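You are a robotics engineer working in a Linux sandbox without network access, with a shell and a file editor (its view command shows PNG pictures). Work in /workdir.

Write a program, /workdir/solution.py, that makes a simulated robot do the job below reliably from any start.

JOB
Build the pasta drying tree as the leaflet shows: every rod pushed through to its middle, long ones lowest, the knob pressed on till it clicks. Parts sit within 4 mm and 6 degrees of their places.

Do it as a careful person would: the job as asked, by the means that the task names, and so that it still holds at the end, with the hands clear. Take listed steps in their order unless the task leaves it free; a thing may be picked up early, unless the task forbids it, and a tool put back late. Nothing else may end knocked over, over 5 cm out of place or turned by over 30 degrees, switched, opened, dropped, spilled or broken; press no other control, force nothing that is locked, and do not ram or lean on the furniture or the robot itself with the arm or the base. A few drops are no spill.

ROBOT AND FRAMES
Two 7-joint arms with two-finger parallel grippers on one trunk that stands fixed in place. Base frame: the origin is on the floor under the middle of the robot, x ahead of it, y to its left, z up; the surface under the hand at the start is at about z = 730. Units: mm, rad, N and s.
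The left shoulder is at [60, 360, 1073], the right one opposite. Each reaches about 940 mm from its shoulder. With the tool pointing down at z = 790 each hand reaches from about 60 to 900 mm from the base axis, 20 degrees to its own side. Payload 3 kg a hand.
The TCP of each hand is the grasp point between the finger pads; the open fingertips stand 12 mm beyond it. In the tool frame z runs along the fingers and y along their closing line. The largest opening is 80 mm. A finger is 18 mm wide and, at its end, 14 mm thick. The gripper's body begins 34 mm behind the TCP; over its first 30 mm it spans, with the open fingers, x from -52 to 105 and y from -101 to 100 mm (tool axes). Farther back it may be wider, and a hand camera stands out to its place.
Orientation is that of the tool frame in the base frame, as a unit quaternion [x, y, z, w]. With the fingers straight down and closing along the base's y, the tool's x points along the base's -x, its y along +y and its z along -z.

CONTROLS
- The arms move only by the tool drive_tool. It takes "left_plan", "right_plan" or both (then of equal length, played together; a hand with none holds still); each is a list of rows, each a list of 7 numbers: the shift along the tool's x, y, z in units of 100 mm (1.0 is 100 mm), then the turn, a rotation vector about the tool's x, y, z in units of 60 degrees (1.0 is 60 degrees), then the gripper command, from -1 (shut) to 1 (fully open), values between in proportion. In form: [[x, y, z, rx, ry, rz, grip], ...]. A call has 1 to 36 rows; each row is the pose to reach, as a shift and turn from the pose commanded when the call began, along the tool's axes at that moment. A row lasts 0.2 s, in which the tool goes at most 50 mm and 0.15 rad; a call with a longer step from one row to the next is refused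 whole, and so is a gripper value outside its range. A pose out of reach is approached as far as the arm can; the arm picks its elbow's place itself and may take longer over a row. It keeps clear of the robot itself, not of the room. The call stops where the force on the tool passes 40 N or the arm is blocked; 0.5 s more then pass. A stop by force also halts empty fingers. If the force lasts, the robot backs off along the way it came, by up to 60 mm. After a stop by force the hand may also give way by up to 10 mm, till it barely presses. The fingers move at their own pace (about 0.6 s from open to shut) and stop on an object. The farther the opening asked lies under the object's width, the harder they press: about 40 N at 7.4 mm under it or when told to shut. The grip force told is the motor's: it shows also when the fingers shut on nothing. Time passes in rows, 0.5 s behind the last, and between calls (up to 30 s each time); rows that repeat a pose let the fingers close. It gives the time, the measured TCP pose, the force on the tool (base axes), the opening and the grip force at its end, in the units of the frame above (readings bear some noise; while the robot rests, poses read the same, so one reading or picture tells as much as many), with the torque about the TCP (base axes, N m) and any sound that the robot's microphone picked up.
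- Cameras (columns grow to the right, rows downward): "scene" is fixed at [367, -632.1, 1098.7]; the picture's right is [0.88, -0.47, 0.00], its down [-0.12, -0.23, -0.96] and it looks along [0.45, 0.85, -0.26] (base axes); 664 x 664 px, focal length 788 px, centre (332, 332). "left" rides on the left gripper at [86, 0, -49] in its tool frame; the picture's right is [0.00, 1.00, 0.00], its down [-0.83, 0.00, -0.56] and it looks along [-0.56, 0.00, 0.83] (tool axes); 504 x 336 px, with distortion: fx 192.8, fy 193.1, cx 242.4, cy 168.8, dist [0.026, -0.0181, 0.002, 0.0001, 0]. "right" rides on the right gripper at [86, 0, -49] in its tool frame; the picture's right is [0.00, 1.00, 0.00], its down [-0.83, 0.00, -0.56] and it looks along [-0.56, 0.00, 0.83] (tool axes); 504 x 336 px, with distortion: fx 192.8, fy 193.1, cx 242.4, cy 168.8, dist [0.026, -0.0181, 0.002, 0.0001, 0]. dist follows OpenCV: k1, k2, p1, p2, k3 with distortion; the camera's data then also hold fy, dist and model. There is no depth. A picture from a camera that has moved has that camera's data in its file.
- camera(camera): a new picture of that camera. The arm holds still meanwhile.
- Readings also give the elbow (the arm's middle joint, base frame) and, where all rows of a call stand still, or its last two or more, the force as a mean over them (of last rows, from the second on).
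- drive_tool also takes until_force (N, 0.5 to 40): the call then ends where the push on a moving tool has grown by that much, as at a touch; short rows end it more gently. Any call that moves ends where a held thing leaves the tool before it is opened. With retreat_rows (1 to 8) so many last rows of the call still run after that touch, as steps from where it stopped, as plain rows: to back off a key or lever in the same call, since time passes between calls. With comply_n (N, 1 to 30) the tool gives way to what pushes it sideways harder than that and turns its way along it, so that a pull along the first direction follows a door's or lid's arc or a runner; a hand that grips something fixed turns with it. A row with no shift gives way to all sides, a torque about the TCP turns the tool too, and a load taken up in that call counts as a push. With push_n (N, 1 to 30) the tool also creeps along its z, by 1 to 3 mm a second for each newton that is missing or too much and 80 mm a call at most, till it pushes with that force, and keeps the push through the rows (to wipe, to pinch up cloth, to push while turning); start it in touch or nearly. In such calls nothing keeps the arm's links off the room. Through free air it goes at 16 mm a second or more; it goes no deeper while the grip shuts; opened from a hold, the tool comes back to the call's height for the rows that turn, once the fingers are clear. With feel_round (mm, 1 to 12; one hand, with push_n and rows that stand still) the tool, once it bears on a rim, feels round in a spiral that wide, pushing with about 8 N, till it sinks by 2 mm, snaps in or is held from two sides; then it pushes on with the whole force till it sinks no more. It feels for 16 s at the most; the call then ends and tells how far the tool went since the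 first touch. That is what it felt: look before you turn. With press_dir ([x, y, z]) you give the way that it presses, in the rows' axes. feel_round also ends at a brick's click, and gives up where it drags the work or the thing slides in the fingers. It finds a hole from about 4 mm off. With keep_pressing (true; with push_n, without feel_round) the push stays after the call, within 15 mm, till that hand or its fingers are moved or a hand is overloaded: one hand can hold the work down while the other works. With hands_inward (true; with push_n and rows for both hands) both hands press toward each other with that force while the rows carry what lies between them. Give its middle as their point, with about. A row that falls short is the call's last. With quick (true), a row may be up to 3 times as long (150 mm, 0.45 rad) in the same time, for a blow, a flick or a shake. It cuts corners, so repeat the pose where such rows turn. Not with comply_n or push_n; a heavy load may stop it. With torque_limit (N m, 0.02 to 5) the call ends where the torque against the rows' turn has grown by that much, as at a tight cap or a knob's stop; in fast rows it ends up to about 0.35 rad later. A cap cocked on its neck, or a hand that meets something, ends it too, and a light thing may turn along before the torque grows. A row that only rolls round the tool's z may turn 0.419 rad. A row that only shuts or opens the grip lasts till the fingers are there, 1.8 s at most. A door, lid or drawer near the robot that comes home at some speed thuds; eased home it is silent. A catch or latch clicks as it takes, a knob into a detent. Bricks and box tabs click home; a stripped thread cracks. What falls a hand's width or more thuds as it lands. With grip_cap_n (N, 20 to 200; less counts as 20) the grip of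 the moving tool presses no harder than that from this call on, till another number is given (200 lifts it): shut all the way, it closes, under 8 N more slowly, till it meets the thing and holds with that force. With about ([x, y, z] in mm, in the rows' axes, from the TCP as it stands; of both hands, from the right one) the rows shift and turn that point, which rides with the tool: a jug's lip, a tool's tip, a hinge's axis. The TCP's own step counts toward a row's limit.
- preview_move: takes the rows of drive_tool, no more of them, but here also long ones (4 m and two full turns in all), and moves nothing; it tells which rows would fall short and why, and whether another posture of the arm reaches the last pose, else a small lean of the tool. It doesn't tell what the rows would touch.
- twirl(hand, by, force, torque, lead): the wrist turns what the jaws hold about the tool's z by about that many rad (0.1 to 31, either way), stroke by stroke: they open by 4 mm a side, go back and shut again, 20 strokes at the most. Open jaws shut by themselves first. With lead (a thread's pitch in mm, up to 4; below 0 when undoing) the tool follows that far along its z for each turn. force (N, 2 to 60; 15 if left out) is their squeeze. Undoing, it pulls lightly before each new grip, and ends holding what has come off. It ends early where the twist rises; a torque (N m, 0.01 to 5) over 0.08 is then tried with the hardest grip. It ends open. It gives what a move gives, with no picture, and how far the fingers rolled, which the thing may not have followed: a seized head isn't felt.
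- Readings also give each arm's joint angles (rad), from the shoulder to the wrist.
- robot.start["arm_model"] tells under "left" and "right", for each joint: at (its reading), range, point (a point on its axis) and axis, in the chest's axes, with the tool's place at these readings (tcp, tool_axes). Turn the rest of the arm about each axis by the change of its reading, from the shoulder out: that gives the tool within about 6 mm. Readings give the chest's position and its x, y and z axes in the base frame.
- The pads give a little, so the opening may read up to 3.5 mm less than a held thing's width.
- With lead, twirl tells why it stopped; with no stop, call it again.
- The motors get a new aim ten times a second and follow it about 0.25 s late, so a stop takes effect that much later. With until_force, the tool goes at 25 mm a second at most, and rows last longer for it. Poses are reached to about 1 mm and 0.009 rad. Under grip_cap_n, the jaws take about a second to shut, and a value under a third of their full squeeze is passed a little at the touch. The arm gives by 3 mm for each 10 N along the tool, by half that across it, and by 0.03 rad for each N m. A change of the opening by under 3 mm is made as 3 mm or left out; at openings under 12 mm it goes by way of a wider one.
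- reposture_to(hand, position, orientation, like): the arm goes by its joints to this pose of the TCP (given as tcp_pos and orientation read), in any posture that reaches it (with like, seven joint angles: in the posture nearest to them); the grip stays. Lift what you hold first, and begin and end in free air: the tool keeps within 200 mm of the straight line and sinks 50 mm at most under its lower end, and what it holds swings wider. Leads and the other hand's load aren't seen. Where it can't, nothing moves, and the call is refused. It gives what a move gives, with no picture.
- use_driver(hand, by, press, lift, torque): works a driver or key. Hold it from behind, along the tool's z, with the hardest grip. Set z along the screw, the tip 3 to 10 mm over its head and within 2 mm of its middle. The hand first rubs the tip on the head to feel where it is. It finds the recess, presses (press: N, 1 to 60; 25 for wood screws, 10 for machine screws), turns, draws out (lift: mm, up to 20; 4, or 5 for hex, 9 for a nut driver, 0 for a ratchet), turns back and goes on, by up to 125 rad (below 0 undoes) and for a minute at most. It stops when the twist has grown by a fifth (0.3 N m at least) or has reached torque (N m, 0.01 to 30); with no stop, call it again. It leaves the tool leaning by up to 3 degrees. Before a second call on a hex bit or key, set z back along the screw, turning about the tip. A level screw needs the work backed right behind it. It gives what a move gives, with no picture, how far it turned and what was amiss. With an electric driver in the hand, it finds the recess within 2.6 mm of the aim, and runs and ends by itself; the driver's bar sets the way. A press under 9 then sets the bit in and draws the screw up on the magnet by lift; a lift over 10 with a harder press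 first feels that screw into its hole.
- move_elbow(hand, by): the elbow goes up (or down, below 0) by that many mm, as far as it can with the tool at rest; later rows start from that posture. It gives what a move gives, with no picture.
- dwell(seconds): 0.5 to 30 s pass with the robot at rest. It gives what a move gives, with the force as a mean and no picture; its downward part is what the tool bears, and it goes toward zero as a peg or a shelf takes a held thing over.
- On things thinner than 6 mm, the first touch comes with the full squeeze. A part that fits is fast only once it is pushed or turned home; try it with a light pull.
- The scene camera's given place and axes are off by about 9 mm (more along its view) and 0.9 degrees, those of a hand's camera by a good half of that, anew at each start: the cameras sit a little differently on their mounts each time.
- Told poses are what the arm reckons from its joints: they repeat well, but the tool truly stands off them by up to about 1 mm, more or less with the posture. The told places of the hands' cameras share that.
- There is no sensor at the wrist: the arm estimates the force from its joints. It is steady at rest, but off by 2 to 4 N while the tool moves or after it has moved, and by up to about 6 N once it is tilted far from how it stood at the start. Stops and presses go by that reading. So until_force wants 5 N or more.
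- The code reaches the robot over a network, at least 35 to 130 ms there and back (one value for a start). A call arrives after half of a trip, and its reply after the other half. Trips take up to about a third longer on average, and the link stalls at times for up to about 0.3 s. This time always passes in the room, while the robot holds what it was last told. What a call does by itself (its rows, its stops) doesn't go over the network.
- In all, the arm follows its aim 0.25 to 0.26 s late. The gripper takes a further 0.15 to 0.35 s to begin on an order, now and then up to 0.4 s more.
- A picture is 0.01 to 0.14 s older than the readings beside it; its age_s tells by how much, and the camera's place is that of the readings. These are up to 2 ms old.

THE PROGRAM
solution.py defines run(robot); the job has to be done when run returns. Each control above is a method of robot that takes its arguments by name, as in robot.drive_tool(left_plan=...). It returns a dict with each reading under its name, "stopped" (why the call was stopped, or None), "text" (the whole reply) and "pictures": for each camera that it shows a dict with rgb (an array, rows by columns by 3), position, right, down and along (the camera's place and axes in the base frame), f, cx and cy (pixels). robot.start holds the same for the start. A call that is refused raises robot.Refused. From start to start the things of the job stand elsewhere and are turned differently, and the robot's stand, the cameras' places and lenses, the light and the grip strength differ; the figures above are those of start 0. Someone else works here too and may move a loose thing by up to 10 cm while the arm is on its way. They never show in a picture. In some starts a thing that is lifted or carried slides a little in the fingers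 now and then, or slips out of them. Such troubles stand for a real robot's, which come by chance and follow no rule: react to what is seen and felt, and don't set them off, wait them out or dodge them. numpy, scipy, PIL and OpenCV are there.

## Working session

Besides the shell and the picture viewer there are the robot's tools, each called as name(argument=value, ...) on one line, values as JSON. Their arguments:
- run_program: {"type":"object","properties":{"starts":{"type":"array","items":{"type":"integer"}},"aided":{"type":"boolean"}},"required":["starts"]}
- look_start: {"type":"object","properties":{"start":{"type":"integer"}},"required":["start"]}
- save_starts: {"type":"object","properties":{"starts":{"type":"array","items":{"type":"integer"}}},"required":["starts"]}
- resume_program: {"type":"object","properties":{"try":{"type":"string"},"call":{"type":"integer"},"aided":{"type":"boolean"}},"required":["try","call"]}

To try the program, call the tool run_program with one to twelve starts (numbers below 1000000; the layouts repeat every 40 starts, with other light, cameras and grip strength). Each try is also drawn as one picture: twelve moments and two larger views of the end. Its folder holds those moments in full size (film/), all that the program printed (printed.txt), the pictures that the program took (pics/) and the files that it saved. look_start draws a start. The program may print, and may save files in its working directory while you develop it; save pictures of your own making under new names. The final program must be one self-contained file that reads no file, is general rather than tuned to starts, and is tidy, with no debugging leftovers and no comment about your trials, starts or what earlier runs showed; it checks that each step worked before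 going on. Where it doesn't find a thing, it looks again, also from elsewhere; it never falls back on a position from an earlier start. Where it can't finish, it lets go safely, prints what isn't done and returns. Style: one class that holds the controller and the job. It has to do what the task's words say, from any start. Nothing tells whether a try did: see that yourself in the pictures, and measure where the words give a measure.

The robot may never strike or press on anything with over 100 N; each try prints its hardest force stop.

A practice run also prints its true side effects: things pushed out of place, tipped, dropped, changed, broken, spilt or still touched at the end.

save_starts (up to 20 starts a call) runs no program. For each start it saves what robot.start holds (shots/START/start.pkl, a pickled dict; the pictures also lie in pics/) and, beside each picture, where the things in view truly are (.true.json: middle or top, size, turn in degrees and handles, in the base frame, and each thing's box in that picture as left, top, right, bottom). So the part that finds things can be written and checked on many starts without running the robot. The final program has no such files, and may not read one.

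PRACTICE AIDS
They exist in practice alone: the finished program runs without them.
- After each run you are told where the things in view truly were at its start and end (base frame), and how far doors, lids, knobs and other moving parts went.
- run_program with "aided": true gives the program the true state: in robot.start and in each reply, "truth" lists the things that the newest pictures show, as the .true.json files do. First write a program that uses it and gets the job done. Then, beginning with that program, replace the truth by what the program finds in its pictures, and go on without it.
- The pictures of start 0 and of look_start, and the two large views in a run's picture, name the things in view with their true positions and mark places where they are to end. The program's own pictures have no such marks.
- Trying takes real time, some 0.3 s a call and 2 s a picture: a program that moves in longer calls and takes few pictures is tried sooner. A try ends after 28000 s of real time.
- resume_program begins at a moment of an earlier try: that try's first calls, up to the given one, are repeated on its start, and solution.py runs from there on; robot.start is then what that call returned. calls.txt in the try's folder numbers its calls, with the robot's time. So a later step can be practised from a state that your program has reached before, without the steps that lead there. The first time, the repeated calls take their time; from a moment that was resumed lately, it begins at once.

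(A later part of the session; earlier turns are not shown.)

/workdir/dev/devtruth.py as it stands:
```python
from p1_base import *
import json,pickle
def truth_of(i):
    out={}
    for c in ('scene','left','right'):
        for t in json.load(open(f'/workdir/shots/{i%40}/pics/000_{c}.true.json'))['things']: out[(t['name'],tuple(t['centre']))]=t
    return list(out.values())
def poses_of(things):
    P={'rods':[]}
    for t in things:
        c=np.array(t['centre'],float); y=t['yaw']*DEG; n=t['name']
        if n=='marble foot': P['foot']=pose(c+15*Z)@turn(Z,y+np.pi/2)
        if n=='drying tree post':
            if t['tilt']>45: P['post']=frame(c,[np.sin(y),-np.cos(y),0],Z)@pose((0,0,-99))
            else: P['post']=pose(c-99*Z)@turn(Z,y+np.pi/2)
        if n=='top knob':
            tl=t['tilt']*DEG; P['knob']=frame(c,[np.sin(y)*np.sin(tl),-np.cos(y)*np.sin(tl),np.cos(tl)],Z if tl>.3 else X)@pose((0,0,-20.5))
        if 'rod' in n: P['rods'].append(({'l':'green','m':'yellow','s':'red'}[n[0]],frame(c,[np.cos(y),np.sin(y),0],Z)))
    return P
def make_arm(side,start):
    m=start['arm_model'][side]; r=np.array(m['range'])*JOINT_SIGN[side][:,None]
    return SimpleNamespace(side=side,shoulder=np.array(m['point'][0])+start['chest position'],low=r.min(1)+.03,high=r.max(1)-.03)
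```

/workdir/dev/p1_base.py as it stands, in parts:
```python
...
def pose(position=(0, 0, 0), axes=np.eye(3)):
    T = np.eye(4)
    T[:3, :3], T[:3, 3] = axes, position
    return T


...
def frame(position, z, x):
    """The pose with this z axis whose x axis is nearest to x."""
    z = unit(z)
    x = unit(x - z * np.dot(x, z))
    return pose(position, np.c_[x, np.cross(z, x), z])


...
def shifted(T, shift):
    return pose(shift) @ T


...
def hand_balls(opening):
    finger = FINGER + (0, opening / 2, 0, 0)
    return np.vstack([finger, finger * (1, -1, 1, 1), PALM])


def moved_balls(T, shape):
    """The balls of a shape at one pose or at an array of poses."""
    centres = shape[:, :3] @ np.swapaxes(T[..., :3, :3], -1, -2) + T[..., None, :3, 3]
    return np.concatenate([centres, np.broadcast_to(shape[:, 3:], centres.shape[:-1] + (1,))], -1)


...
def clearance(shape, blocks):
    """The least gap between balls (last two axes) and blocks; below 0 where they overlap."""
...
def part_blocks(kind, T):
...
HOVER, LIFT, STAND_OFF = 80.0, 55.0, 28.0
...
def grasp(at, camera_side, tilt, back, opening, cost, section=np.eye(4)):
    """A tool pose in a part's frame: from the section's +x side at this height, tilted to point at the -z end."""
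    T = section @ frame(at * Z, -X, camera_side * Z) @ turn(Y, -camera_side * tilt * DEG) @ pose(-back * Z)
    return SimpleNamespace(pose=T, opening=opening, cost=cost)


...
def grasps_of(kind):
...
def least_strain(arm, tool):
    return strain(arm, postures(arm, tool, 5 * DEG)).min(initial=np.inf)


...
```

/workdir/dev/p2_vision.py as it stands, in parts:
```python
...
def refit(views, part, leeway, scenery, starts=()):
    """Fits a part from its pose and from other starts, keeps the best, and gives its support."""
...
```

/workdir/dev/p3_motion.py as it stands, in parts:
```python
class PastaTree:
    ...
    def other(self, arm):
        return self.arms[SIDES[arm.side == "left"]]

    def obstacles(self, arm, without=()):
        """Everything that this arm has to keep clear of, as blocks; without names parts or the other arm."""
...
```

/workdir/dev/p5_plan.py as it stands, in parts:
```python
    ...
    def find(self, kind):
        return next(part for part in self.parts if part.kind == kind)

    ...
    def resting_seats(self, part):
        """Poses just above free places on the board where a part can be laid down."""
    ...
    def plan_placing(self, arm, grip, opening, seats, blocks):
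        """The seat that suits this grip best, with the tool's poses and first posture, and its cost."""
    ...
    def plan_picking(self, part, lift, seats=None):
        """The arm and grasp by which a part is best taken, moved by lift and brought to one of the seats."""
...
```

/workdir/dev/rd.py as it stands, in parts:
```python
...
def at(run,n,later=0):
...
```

run_program(starts=[43,44,54], aided=true)

```text
start 43: the program ran to its end; ended at 471 s after 234 calls; force stops 0; side effects: none; picture: runs/023_start43/film.png
truly, at the start (base frame, mm): marble foot middle [729.0, 59.0, 757.0], turned -84.0 degrees; drying tree post middle [826.0, 179.0, 865.0], turned -99.0 degrees; long drying rod middle [760.0, -215.0, 759.0], turned 6.0 degrees; long drying rod middle [746.0, -95.0, 759.0], turned 6.0 degrees; medium drying rod middle [768.0, -294.0, 759.0], turned 6.0 degrees; medium drying rod middle [755.0, -175.0, 759.0], turned 6.0 degrees; short drying rod middle [751.0, -135.0, 759.0], turned 6.0 degrees; short drying rod middle [764.0, -254.0, 759.0], turned 6.0 degrees; top knob middle [621.0, 65.0, 757.0], turned -25.0 degrees; black work board middle [730.0, 49.0, 746.0], turned -84.0 degrees
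truly, at the end (base frame, mm): marble foot middle [729.0, 59.0, 757.0], turned -84.0 degrees; drying tree post middle [729.0, 59.0, 871.0], turned -84.0 degrees; long drying rod middle [760.0, -215.0, 759.0], turned 6.0 degrees; long drying rod middle [746.0, -95.0, 759.0], turned 6.0 degrees; medium drying rod middle [768.0, -294.0, 759.0], turned 6.0 degrees; medium drying rod middle [755.0, -175.0, 759.0], turned 6.0 degrees; short drying rod middle [751.0, -135.0, 759.0], turned 6.0 degrees; short drying rod middle [764.0, -254.0, 759.0], turned 6.0 degrees; top knob middle [621.0, 65.0, 757.0], turned -25.0 degrees
Setback: the foot or the part for it is not where it should be; looking again.
Setback: no hand can get at the knob part; looking again.
Setback: no hand can get at the knob part; looking again.
Setback: no hand can get at the knob part; looking again.
Setback: no hand can get at the knob part; looking again.
Setback: no hand can get at the knob part; looking again.
Setback: no hand can get at the knob part; looking again.
Not done: a green rod into bore 1; a green rod into bore 2; a yellow rod into bore 3; a yellow rod into bore 4; a red rod into bore 5; a red rod into bore 6; the knob onto the post

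start 44: the program ran to its end; ended at 620 s after 500 calls; force stops 0; side effects: none; picture: runs/023_start44/film.png
truly, at the start (base frame, mm): marble foot middle [750.0, 80.0, 757.0], turned -89.0 degrees; drying tree post middle [877.0, 205.0, 758.0], turned 4.0 degrees; long drying rod middle [757.0, -195.0, 759.0], turned 1.0 degrees; long drying rod middle [754.0, -75.0, 759.0], turned 1.0 degrees; medium drying rod middle [758.0, -275.0, 759.0], turned 1.0 degrees; medium drying rod middle [756.0, -155.0, 759.0], turned 1.0 degrees; short drying rod middle [755.0, -115.0, 759.0], turned 1.0 degrees; short drying rod middle [758.0, -235.0, 759.0], turned 1.0 degrees; top knob middle [648.0, 244.0, 757.0], turned -83.0 degrees; black work board middle [751.0, 70.0, 746.0], turned -89.0 degrees
truly, at the end (base frame, mm): marble foot middle [750.0, 82.0, 757.0], turned -89.0 degrees; drying tree post middle [751.0, 82.0, 871.0], turned 91.0 degrees; long drying rod middle [751.0, 81.0, 851.0], turned 92.0 degrees; long drying rod middle [752.0, 81.0, 873.0], turned 1.0 degrees; medium drying rod middle [750.0, 81.0, 917.0], turned 1.0 degrees; medium drying rod middle [750.0, 82.0, 895.0], turned 89.0 degrees; short drying rod middle [750.0, 81.0, 961.0], turned 1.0 degrees; short drying rod middle [750.0, 83.0, 939.0], turned 91.0 degrees; top knob middle [751.0, 82.0, 1003.0], turned 103.0 degrees
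Setback: the foot or the part for it is not where it should be; looking again.
The drying tree is built.

start 54: the program ran to its end; ended at 383 s after 205 calls; force stops 0; side effects: none; picture: runs/023_start54/film.png
truly, at the start (base frame, mm): marble foot middle [785.0, 130.0, 757.0], turned -85.0 degrees; drying tree post middle [891.0, 196.0, 758.0], turned 174.0 degrees; long drying rod middle [808.0, -144.0, 759.0], turned 5.0 degrees; long drying rod middle [798.0, -24.0, 759.0], turned 5.0 degrees; medium drying rod middle [815.0, -223.0, 759.0], turned 5.0 degrees; medium drying rod middle [805.0, -104.0, 759.0], turned 5.0 degrees; short drying rod middle [802.0, -64.0, 759.0], turned 5.0 degrees; short drying rod middle [812.0, -183.0, 759.0], turned 5.0 degrees; top knob middle [680.0, 133.0, 757.0], turned -41.0 degrees
truly, at the end (base frame, mm): marble foot middle [785.0, 130.0, 757.0], turned -85.0 degrees; drying tree post middle [785.0, 131.0, 871.0], turned 95.0 degrees; long drying rod middle [808.0, -144.0, 759.0], turned 5.0 degrees; long drying rod middle [798.0, -24.0, 759.0], turned 5.0 degrees; medium drying rod middle [815.0, -223.0, 759.0], turned 5.0 degrees; medium drying rod middle [805.0, -104.0, 759.0], turned 5.0 degrees; short drying rod middle [802.0, -64.0, 759.0], turned 5.0 degrees; short drying rod middle [812.0, -183.0, 759.0], turned 5.0 degrees; top knob middle [683.0, 136.0, 757.0], turned 30.0 degrees
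Setback: no hand can get at the knob part; looking again.
Setback: no hand can get at the knob part; looking again.
Setback: no hand can get at the knob part; looking again.
Setback: no hand can get at the knob part; looking again.
Setback: no hand can get at the knob part; looking again.
Setback: no hand can get at the knob part; looking again.
Not done: a green rod into bore 1; a green rod into bore 2; a yellow rod into bore 3; a yellow rod into bore 4; a red rod into bore 5; a red rod into bore 6; the knob onto the post
```

```bash
cd /workdir && cat > dev/lg.sh <<'E'
#!/bin/sh
# lg.sh run_start : the notable lines of a log
grep -E "SETBACK|refit.*s=0.[01]|drive|pressed|LAY|plan (post|knob)|NONE|REFUSED" /workdir/runs/$1/log.txt | cut -c1-${2:-150} | uniq -f1 | head -${3:-30}
E
chmod +x dev/lg.sh; for s in 43 44 54; do echo == $s; head -22 runs/023_start$s/log.txt | grep -v SURVEY| cut -c1-150; dev/lg.sh 023_start$s 120 8; done; cat dev/t8.py
```

```text
== 43
  33.6 DO the post into the foot
  33.6 plan post left at131 tilt30 cam+1 lean-0 op50 c1.8 1s at [824.6 180.  897.6]
  58.1  refit#8 post  s=0.43 n=372 moved [-0.3  0.4 -0.1] [-0.2  0.2  0.8]
  60.9  refit#9 post  s=0.46 n=299 moved [-0.4  0.1 -0.1] [-0.1  0.2 -0.9]
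  65.7  took w 32.0 err [-1.3 -1.3 -0.3]
  67.3  refit#10 post held s=0.40 n=180 moved [-0.  -0.4  0.3] [-0.1 -0.2 -0. ]
  76.3  watch 1s cam [ 729.8 -177.4  829.9] holder z [ 0.9  0.1 -0.5]
  76.3  refit#11 post held s=0.55 n=111 moved [ 1.4  0.4 -0.1] [ 0.  -0.2  0. ]
  76.3  refit#11 post held s=0.55 n=113 moved [1.2 0.3 0.2] [ 0.1 -0.2  0.1]
  76.3 SETBACK the foot or the part for it is not where it should be ['do', 'enter', 'align', 'measure']
 125.4 DO the post into the foot
 141.8  watch 1s cam [ 836.6 -133.2  878.6] holder z [ 0.9  0.1 -0.5]
 141.8  refit#19 post held s=0.45 n=176 moved [-1.7 -0.  -0.4] [-0.   0.2 -0. ]
 141.8  meas#19 out=52.0 tip [2.5 1.3] ang=0.35 s 0.22/14 0.47/161 0.00/0 0.41/165 base [729.3  59.2 771.9] F [-0.2  0.4 -3.3]
 144.8  meas#20 out=30.5 tip [0.7 0.2] ang=0.23 s 0.21/14 0.50/177 0.00/0 0.39/155 base [729.5  59.1 771.9] F [ 0.7  0.2 -3.1]
 146.3  meas#21 out=15.9 tip [ 0.6 -0.5] ang=0.19 s 0.17/14 0.49/164 0.00/0 0.38/147 base [729.6  59.1 771.8] F [ 0.7 -0.6 -2.9]
 148.0  meas#22 out=0.4 tip [ 0.5 -0.5] ang=0.10 s 0.22/15 0.50/149 0.00/0 0.37/138 base [729.3  59.2 771.8] F [-0.9 -1.4  3.5]
 152.1  meas#23 out=0.6 tip [0.3 0.4] ang=0.15 s 0.56/176 0.53/169 0.81/107 0.36/138 base [729.1  58.5 771.7] F 
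 152.1 plan knob NONE 2s
 152.1 plan knob NONE 2s
  33.6 plan post left at131 tilt30 cam+1 lean-0 op50 c1.8 1s at [824.6 180.  897.6]
  76.3 SETBACK the foot or the part for it is not where it should be ['do', 'enter', 'align', 'measure']
 152.1 plan knob NONE 2s
 152.1 SETBACK no hand can get at the knob part ['free_knob', 'move_over']
 208.9 plan knob NONE 2s
 208.9 SETBACK no hand can get at the knob part ['free_knob', 'move_over']
 272.2 plan knob NONE 2s
 272.2 plan knob NONE 1s
== 44
  35.2 DO the post into the foot
  35.2 plan post left at84 tilt-0 cam+1 lean-14 op41 c7.0 2s at [876.  220.2 770.6]
  61.9  refit#8 post  s=0.44 n=426 moved [0.4 1.4 1.7] [-0.1  0.2 -0.1]
  64.6  refit#9 post  s=0.44 n=388 moved [-0.3 -0.2 -0. ] [ 0.   0.  -0.2]
  68.8  took w 33.0 err [-0.5 -2.   3.8]
  70.4  refit#10 post held s=0.45 n=354 moved [-2.4 -2.  -0.4] [ 0.3 -0.  13. ]
  82.2  watch 1s cam [ 752.  -164.7  828.9] holder z [1. 0. 0.]
  82.2  refit#11 post held s=0.49 n=307 moved [-1.9  0.3 -1.1] [0.1 0.1 0. ]
  82.2  refit#11 post held s=0.54 n=296 moved [-1.   0.7 -0.5] [0.3 0.1 0. ]
  82.2 SETBACK the foot or the part for it is not where it should be ['do', 'enter', 'align', 'measure']
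 136.0  refit#18 knob  s=0.29 n=122 moved [ 0.9 -3.6  1.4] [-0.5 -0.8  0. ]
 136.0 DO the post into the foot
 153.1  watch 1s cam [ 809.8 -141.6  879.9] holder z [1. 0. 0.]
 153.1  refit#19 post held s=0.48 n=249 moved [-1.  -0.5 -0.4] [-0.2  0.3 -0. ]
 153.1  meas#19 out=52.1 tip [0.2 2.2] ang=0.33 s 0.46/158 0.50/89 0.02/2 0.41/195 base [752.6  79.  771.8] F [ 0.8  1.8 -4.1]
 156.2  meas#20 out=30.3 tip [-0.2  0.1] ang=0.25 s 0.45/158 0.47/102 0.00/0 0.38/183 base [752.7  78.8 771.7] F [-0.1  1.5 -3.9]
 157.7  meas#21 out=20.7 tip [-0.6  0.8] ang=0.83 s 0.46/148 0.50/98 0.00/0 0.36/179 base [752.3  78.6 771.6] F [-3.2  1.5  4.3]
 159.1  meas#22 out=10.2 tip [-1.   0.7] ang=1.36 s 0.53/144 0.53/104 0.00/0 0.37/179 base [751.7  78.3 771.5] F [-0.8  2.4 -3.7]
 160.6  meas#23 out=0.6 tip [-1.3  0.1] ang=1.50 s 0.56/141 0.51/95 0.29/6 0.35/166 base [751.6  78.5 771.4] F [-1.9  2.6  2.9]
 165.8  meas#24 out=0.5 tip [-0.3 -0.2] ang=0.67 s 0.47/141 0.51/129 0.52/118 0.40/166 base [751.3  78.7 771.3] F 
  35.2 plan post left at84 tilt-0 cam+1 lean-14 op41 c7.0 2s at [876.  220.2 770.6]
  82.2 SETBACK the foot or the part for it is not where it should be ['do', 'enter', 'align', 'measure']
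 165.8 plan knob left at26 tilt-0 cam-1 lean-1 op49 c4.6 1s at [651.6 236.4 758.5]
 502.8 plan knob left at25 tilt-10 cam+1 lean1 op49 c6.4 2s at [651.5 236.8 761.5]
 553.1  drive left True None ['heard: snap'] F [-3.5  1.1 13.6] left 7.6 w 29.4 []
== 54
  28.0 DO the post into the foot
  28.0 plan post left at151 tilt-15 cam+1 lean18 op41 c12.3 4s at [895.2 248.5 772.9]
  50.9  refit#8 post  s=0.51 n=474 moved [ 0.1  0.1 -1. ] [0.  0.  0.3]
  53.6  refit#9 post  s=0.51 n=358 moved [ 0.1 -0.3 -0.1] [-0.1  0.1  0.2]
  57.6  took w 32.2 err [ 0.9 -1.1  7.2]
  59.1  refit#10 post held s=0.41 n=402 moved [-2.9  3.4 -1.1] [ -0.1  -0.1 -17. ]
  73.6  watch 1s cam [ 790.  -108.9  878.1] holder z [1.  0.1 0.3]
  73.6  refit#11 post held s=0.48 n=239 moved [-22.8   0.    3.1] [-0.1  8.5  0. ]
  73.6  meas#11 out=55.4 tip [29.4  0.4] ang=8.99 s 0.53/167 0.35/71 0.00/0 0.48/204 base [784.6 130.2 772.1] F [ 2.4  1.  -5.1]
  76.8  meas#12 out=30.3 tip [1.6 0.3] ang=0.59 s 0.53/169 0.40/75 0.40/9 0.44/183 base [784.8 130.6 772.1] F [ 2.   0.6 -2.6]
  77.7  meas#13 out=30.0 tip [-0.6  0.5] ang=0.27 s 0.53/169 0.42/76 0.38/8 0.46/182 base [784.7 130.5 772.1] F [ 3.8  0.3 -3.7]
  79.1  meas#14 out=15.4 tip [-0.2  1.2] ang=0.27 s 0.54/169 0.35/72 0.12/2 0.44/177 base [784.7 130.1 772.1] F [ 3.8 -0.2 -2.7]
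  80.6  meas#15 out=-0.5 tip [-0.2  1. ] ang=0.20 s 0.53/168 0.35/65 0.01/2 0.45/167 base [784.8 130.1 772.1] F [ 1.9  1.1 -1.6]
  83.9  meas#16 out=0.0 tip [ 0.  -0.1] ang=0.54 s 0.59/178 0.47/106 0.75/59 0.45/167 base [784.5 130.8 772.1] F 
  83.9 plan knob NONE 1s
  83.9 plan knob NONE 1s
  83.9 SETBACK no hand can get at the knob part ['free_knob', 'move_over']
 133.3  refit#23 knob  s=0.39 n=198 moved [ 0.5 -4.6  0.1] [-0.7 -1.3  0. ]
 133.3 plan knob NONE 1s
 133.3 plan knob NONE 1s
  28.0 plan post left at151 tilt-15 cam+1 lean18 op41 c12.3 4s at [895.2 248.5 772.9]
  83.9 plan knob NONE 1s
  83.9 SETBACK no hand can get at the knob part ['free_knob', 'move_over']
 133.3 plan knob NONE 1s
 133.3 SETBACK no hand can get at the knob part ['free_knob', 'move_over']
 192.0 plan knob NONE 1s
 192.0 SETBACK no hand can get at the knob part ['free_knob', 'move_over']
 245.7 plan knob NONE 1s
import sys,pickle,time,glob; sys.path.insert(0,'/workdir/dev')
exec(''.join(open(f'/workdir/dev/{f}.py').read() for f in ('p1_base','p2_vision','p3_motion','p4_look','p5_plan')))
from devtruth import truth_of
np.set_printoptions(precision=2,suppress=True,linewidth=200)
def world(i):
    start=pickle.load(open(f'/workdir/shots/{i}/start.pkl','rb'))
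    s=PastaTree(SimpleNamespace(start=start)); d=glob.glob(f'/workdir/runs/01[78]_start{40+i}')
    if d: s.parts=[new_part(k,T) for k,T in pickle.load(open(d[0]+'/survey.pkl','rb'))[2]]; return s
    th=truth_of(i); P={}
    for t in th:
        c=np.array(t['centre'],float); y=t['yaw']*DEG; n=t['name']
        if n=='marble foot': F=pose(c+15*Z)@turn(Z,y+np.pi/2); s.parts=[new_part('board',F@pose((0,-10,-30))),new_part('foot',F),new_part('leaflet',F@pose((225,-50,-42)))]+s.parts
        if n=='drying tree post': s.parts.append(new_part('post',frame(c,[np.sin(y),-np.cos(y),0],Z)@pose((0,0,-99)) if t['tilt']>45 else pose(c-99*Z)@turn(Z,y)))
        if n=='top knob': s.parts.append(new_part('knob',frame(c,[np.cos(y),np.sin(y),-.085],Z)@pose((0,0,-20.5))))
        if 'rod' in n: s.parts.append(new_part({'l':'green','m':'yellow','s':'red'}[n[0]],frame(c,[np.cos(y),np.sin(y),0],Z)))
    return s
def describe(p):
    G=p.grasp.pose; t=p.tools[1]
    return f"{p.arm.side[0]} at{G[2,3]:.0f} tilt{np.degrees(np.arcsin(-G[2,2])):.0f} cam{np.sign(G[2,0]):+.0f} lean{np.degrees(np.arcsin(t[2,1])):.0f} back{-(G[:3,2]@(G[:3,3]*(1,1,0)))/(1-G[2,2]**2):.0f} q4 {follow(p.arm,p.q,PastaTree.straight(*p.tools[:2]))[-1][3]:.2f}"
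if __name__=='__main__':
  which=[int(x) for x in sys.argv[2].split(',')]
  for i in eval(sys.argv[1]):
    s=world(i); used=[]; out=[]
    for n,step in enumerate(STEPS):
        c=[p for p in s.parts if p.kind==step.kind and not among(p,used)]
        if not c: out.append('missing'); break
        part=c[0]; used.append(part)
        if n in which:
            t=time.time(); seats=s.seats_for(step); plan,cost=s.plan_picking(part,LIFT*Z,seats)
            if plan is None or cost>9:
                t1=time.time()-t; rs=s.resting_seats(part); t2=time.time()-t; p2,c2=s.plan_picking(part,LIFT*Z,rs)
                out.append(f'{n}: RELOC {p2 and describe(p2)} c{c2:.1f} {t1:.0f}/{t2:.0f}/{time.time()-t:.0f}s')
            if plan is None: pass
            else:
                pl,c2=s.plan_placing(plan.arm,plan.grasp.pose,plan.grasp.opening,seats,s.obstacles(plan.arm,(part,s.other(plan.arm))))
                z=pl.tools[1][:3,2]
                out.append(f'{n}: {describe(plan)} >az{np.degrees(np.arctan2(z[1],z[0])):.0f} dn{np.degrees(np.arcsin(-z[2])):.0f} c{cost:.1f}/{c2:.1f} {time.time()-t:.0f}s')
        part.pose=s.find(step.base).pose@step.place
    print(i,' | '.join(out),flush=True)
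```

```bash
cd /workdir/dev && cat > t17.py <<'E'
from rd import *
for run,n in (('023_start43',24),('023_start54',17)):
    s,V=at(run,n); k=s.find('knob'); print(k.pose[:3,2:].T, s.find('foot').pose[:3,3])
    rs=s.resting_seats(k); print(len(rs),[round(float(x.cost),1) for x in rs[::8]])
    p,c=s.plan_picking(k,LIFT*Z); print(p and (p.arm.side,p.tools[1]),c)
    if p: print(s.plan_placing(p.arm,p.grasp.pose,p.grasp.opening,rs,s.obstacles(p.arm,(k,s.other(p.arm))))[1])
    blocks=s.obstacles(s.arms['left'],(k,s.arms['right'])); T=frame(k.pose[:3,3],k.pose[:3,2],Z)
    for g in grasps_of('knob'):
        if g.opening>45 and abs(np.linalg.norm(g.pose[:3,3]-26*Z)-1)<.1:
            tool=T@g.pose; sh=moved_balls(np.linspace(tool,[tool@pose(-HOVER*Z),shifted(tool,LIFT*Z)],4),hand_balls(g.opening)); gs=[clearance(sh,[b]).min() for b in blocks]
            print(np.sign(g.pose[2,0]),round(np.degrees(np.arcsin(-g.pose[2,2]))),'gap %.1f'%min(gs),np.argmin(gs),'own %.1f'%clearance(sh[:,0],part_blocks('knob',k.pose)).min(),[round(float(least_strain(a,tool)),1) for a in s.arms.values()])
E
python3 t17.py; python3 rd.py 023_start43 0 11 19
```

```text
[[  0.06  -1.    -0.06]
 [619.42  86.33 759.04]] [729.08  58.52 771.75]
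48 [0.0, 0.2, 0.4, 0.5, 0.6, 0.7]
None inf
1.0 -10 gap -14.2 7 own 9.1 [0.4, 0.1]
1.0 0 gap -13.8 7 own 9.1 [1.5, 0.0]
1.0 10 gap -13.2 7 own 9.1 [1.5, 0.0]
1.0 20 gap -12.7 7 own 9.1 [1.5, 0.0]
1.0 30 gap -9.0 7 own 9.1 [1.7, 0.0]
1.0 40 gap -20.0 1 own 9.1 [2.1, 0.1]
1.0 50 gap -27.3 0 own 9.1 [7.7, 0.1]
1.0 60 gap -45.5 0 own 9.1 [inf, 0.2]
1.0 70 gap -62.2 0 own 9.1 [inf, 0.3]
-1.0 -10 gap -14.2 7 own 9.1 [0.0, 2.8]
-1.0 0 gap -13.8 7 own 9.1 [0.0, 1.7]
-1.0 10 gap -13.2 7 own 9.1 [0.0, 0.6]
-1.0 20 gap -12.7 7 own 9.1 [0.0, 0.1]
-1.0 30 gap -9.0 7 own 9.1 [0.1, 0.0]
-1.0 40 gap -9.3 5 own 9.1 [0.2, 0.1]
-1.0 50 gap -9.4 5 own 9.1 [0.8, 0.1]
-1.0 60 gap -12.1 5 own 9.1 [3.1, 0.2]
-1.0 70 gap -21.0 5 own 9.1 [inf, 0.3]
[[  0.73  -0.68  -0.07]
 [665.2  147.29 758.88]] [784.52 130.79 772.11]
48 [0.0, 0.2, 0.4, 0.5, 0.6, 0.7]
None inf
1.0 -10 gap -5.4 5 own 9.1 [0.1, 2.7]
1.0 0 gap -6.9 5 own 9.1 [0.1, 3.8]
1.0 10 gap -27.2 7 own 9.1 [0.1, inf]
1.0 20 gap -42.5 7 own 9.1 [0.2, inf]
1.0 30 gap -40.7 7 own 9.1 [2.1, inf]
1.0 40 gap -40.6 7 own 9.1 [inf, inf]
1.0 50 gap -42.2 7 own 9.1 [inf, inf]
1.0 60 gap -46.8 0 own 9.1 [inf, inf]
1.0 70 gap -63.3 0 own 9.1 [inf, inf]
-1.0 -10 gap -5.4 5 own 9.1 [0.0, 2.7]
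-1.0 0 gap -6.9 5 own 9.1 [0.0, 3.8]
-1.0 10 gap -27.2 7 own 9.1 [0.0, inf]
-1.0 20 gap -42.5 7 own 9.1 [0.1, inf]
-1.0 30 gap -40.7 7 own 9.1 [1.5, inf]
-1.0 40 gap -40.6 7 own 9.1 [inf, inf]
-1.0 50 gap -42.2 7 own 9.1 [inf, inf]
-1.0 60 gap -41.5 7 own 9.1 [inf, inf]
-1.0 70 gap -37.9 7 own 9.1 [inf, inf]
```

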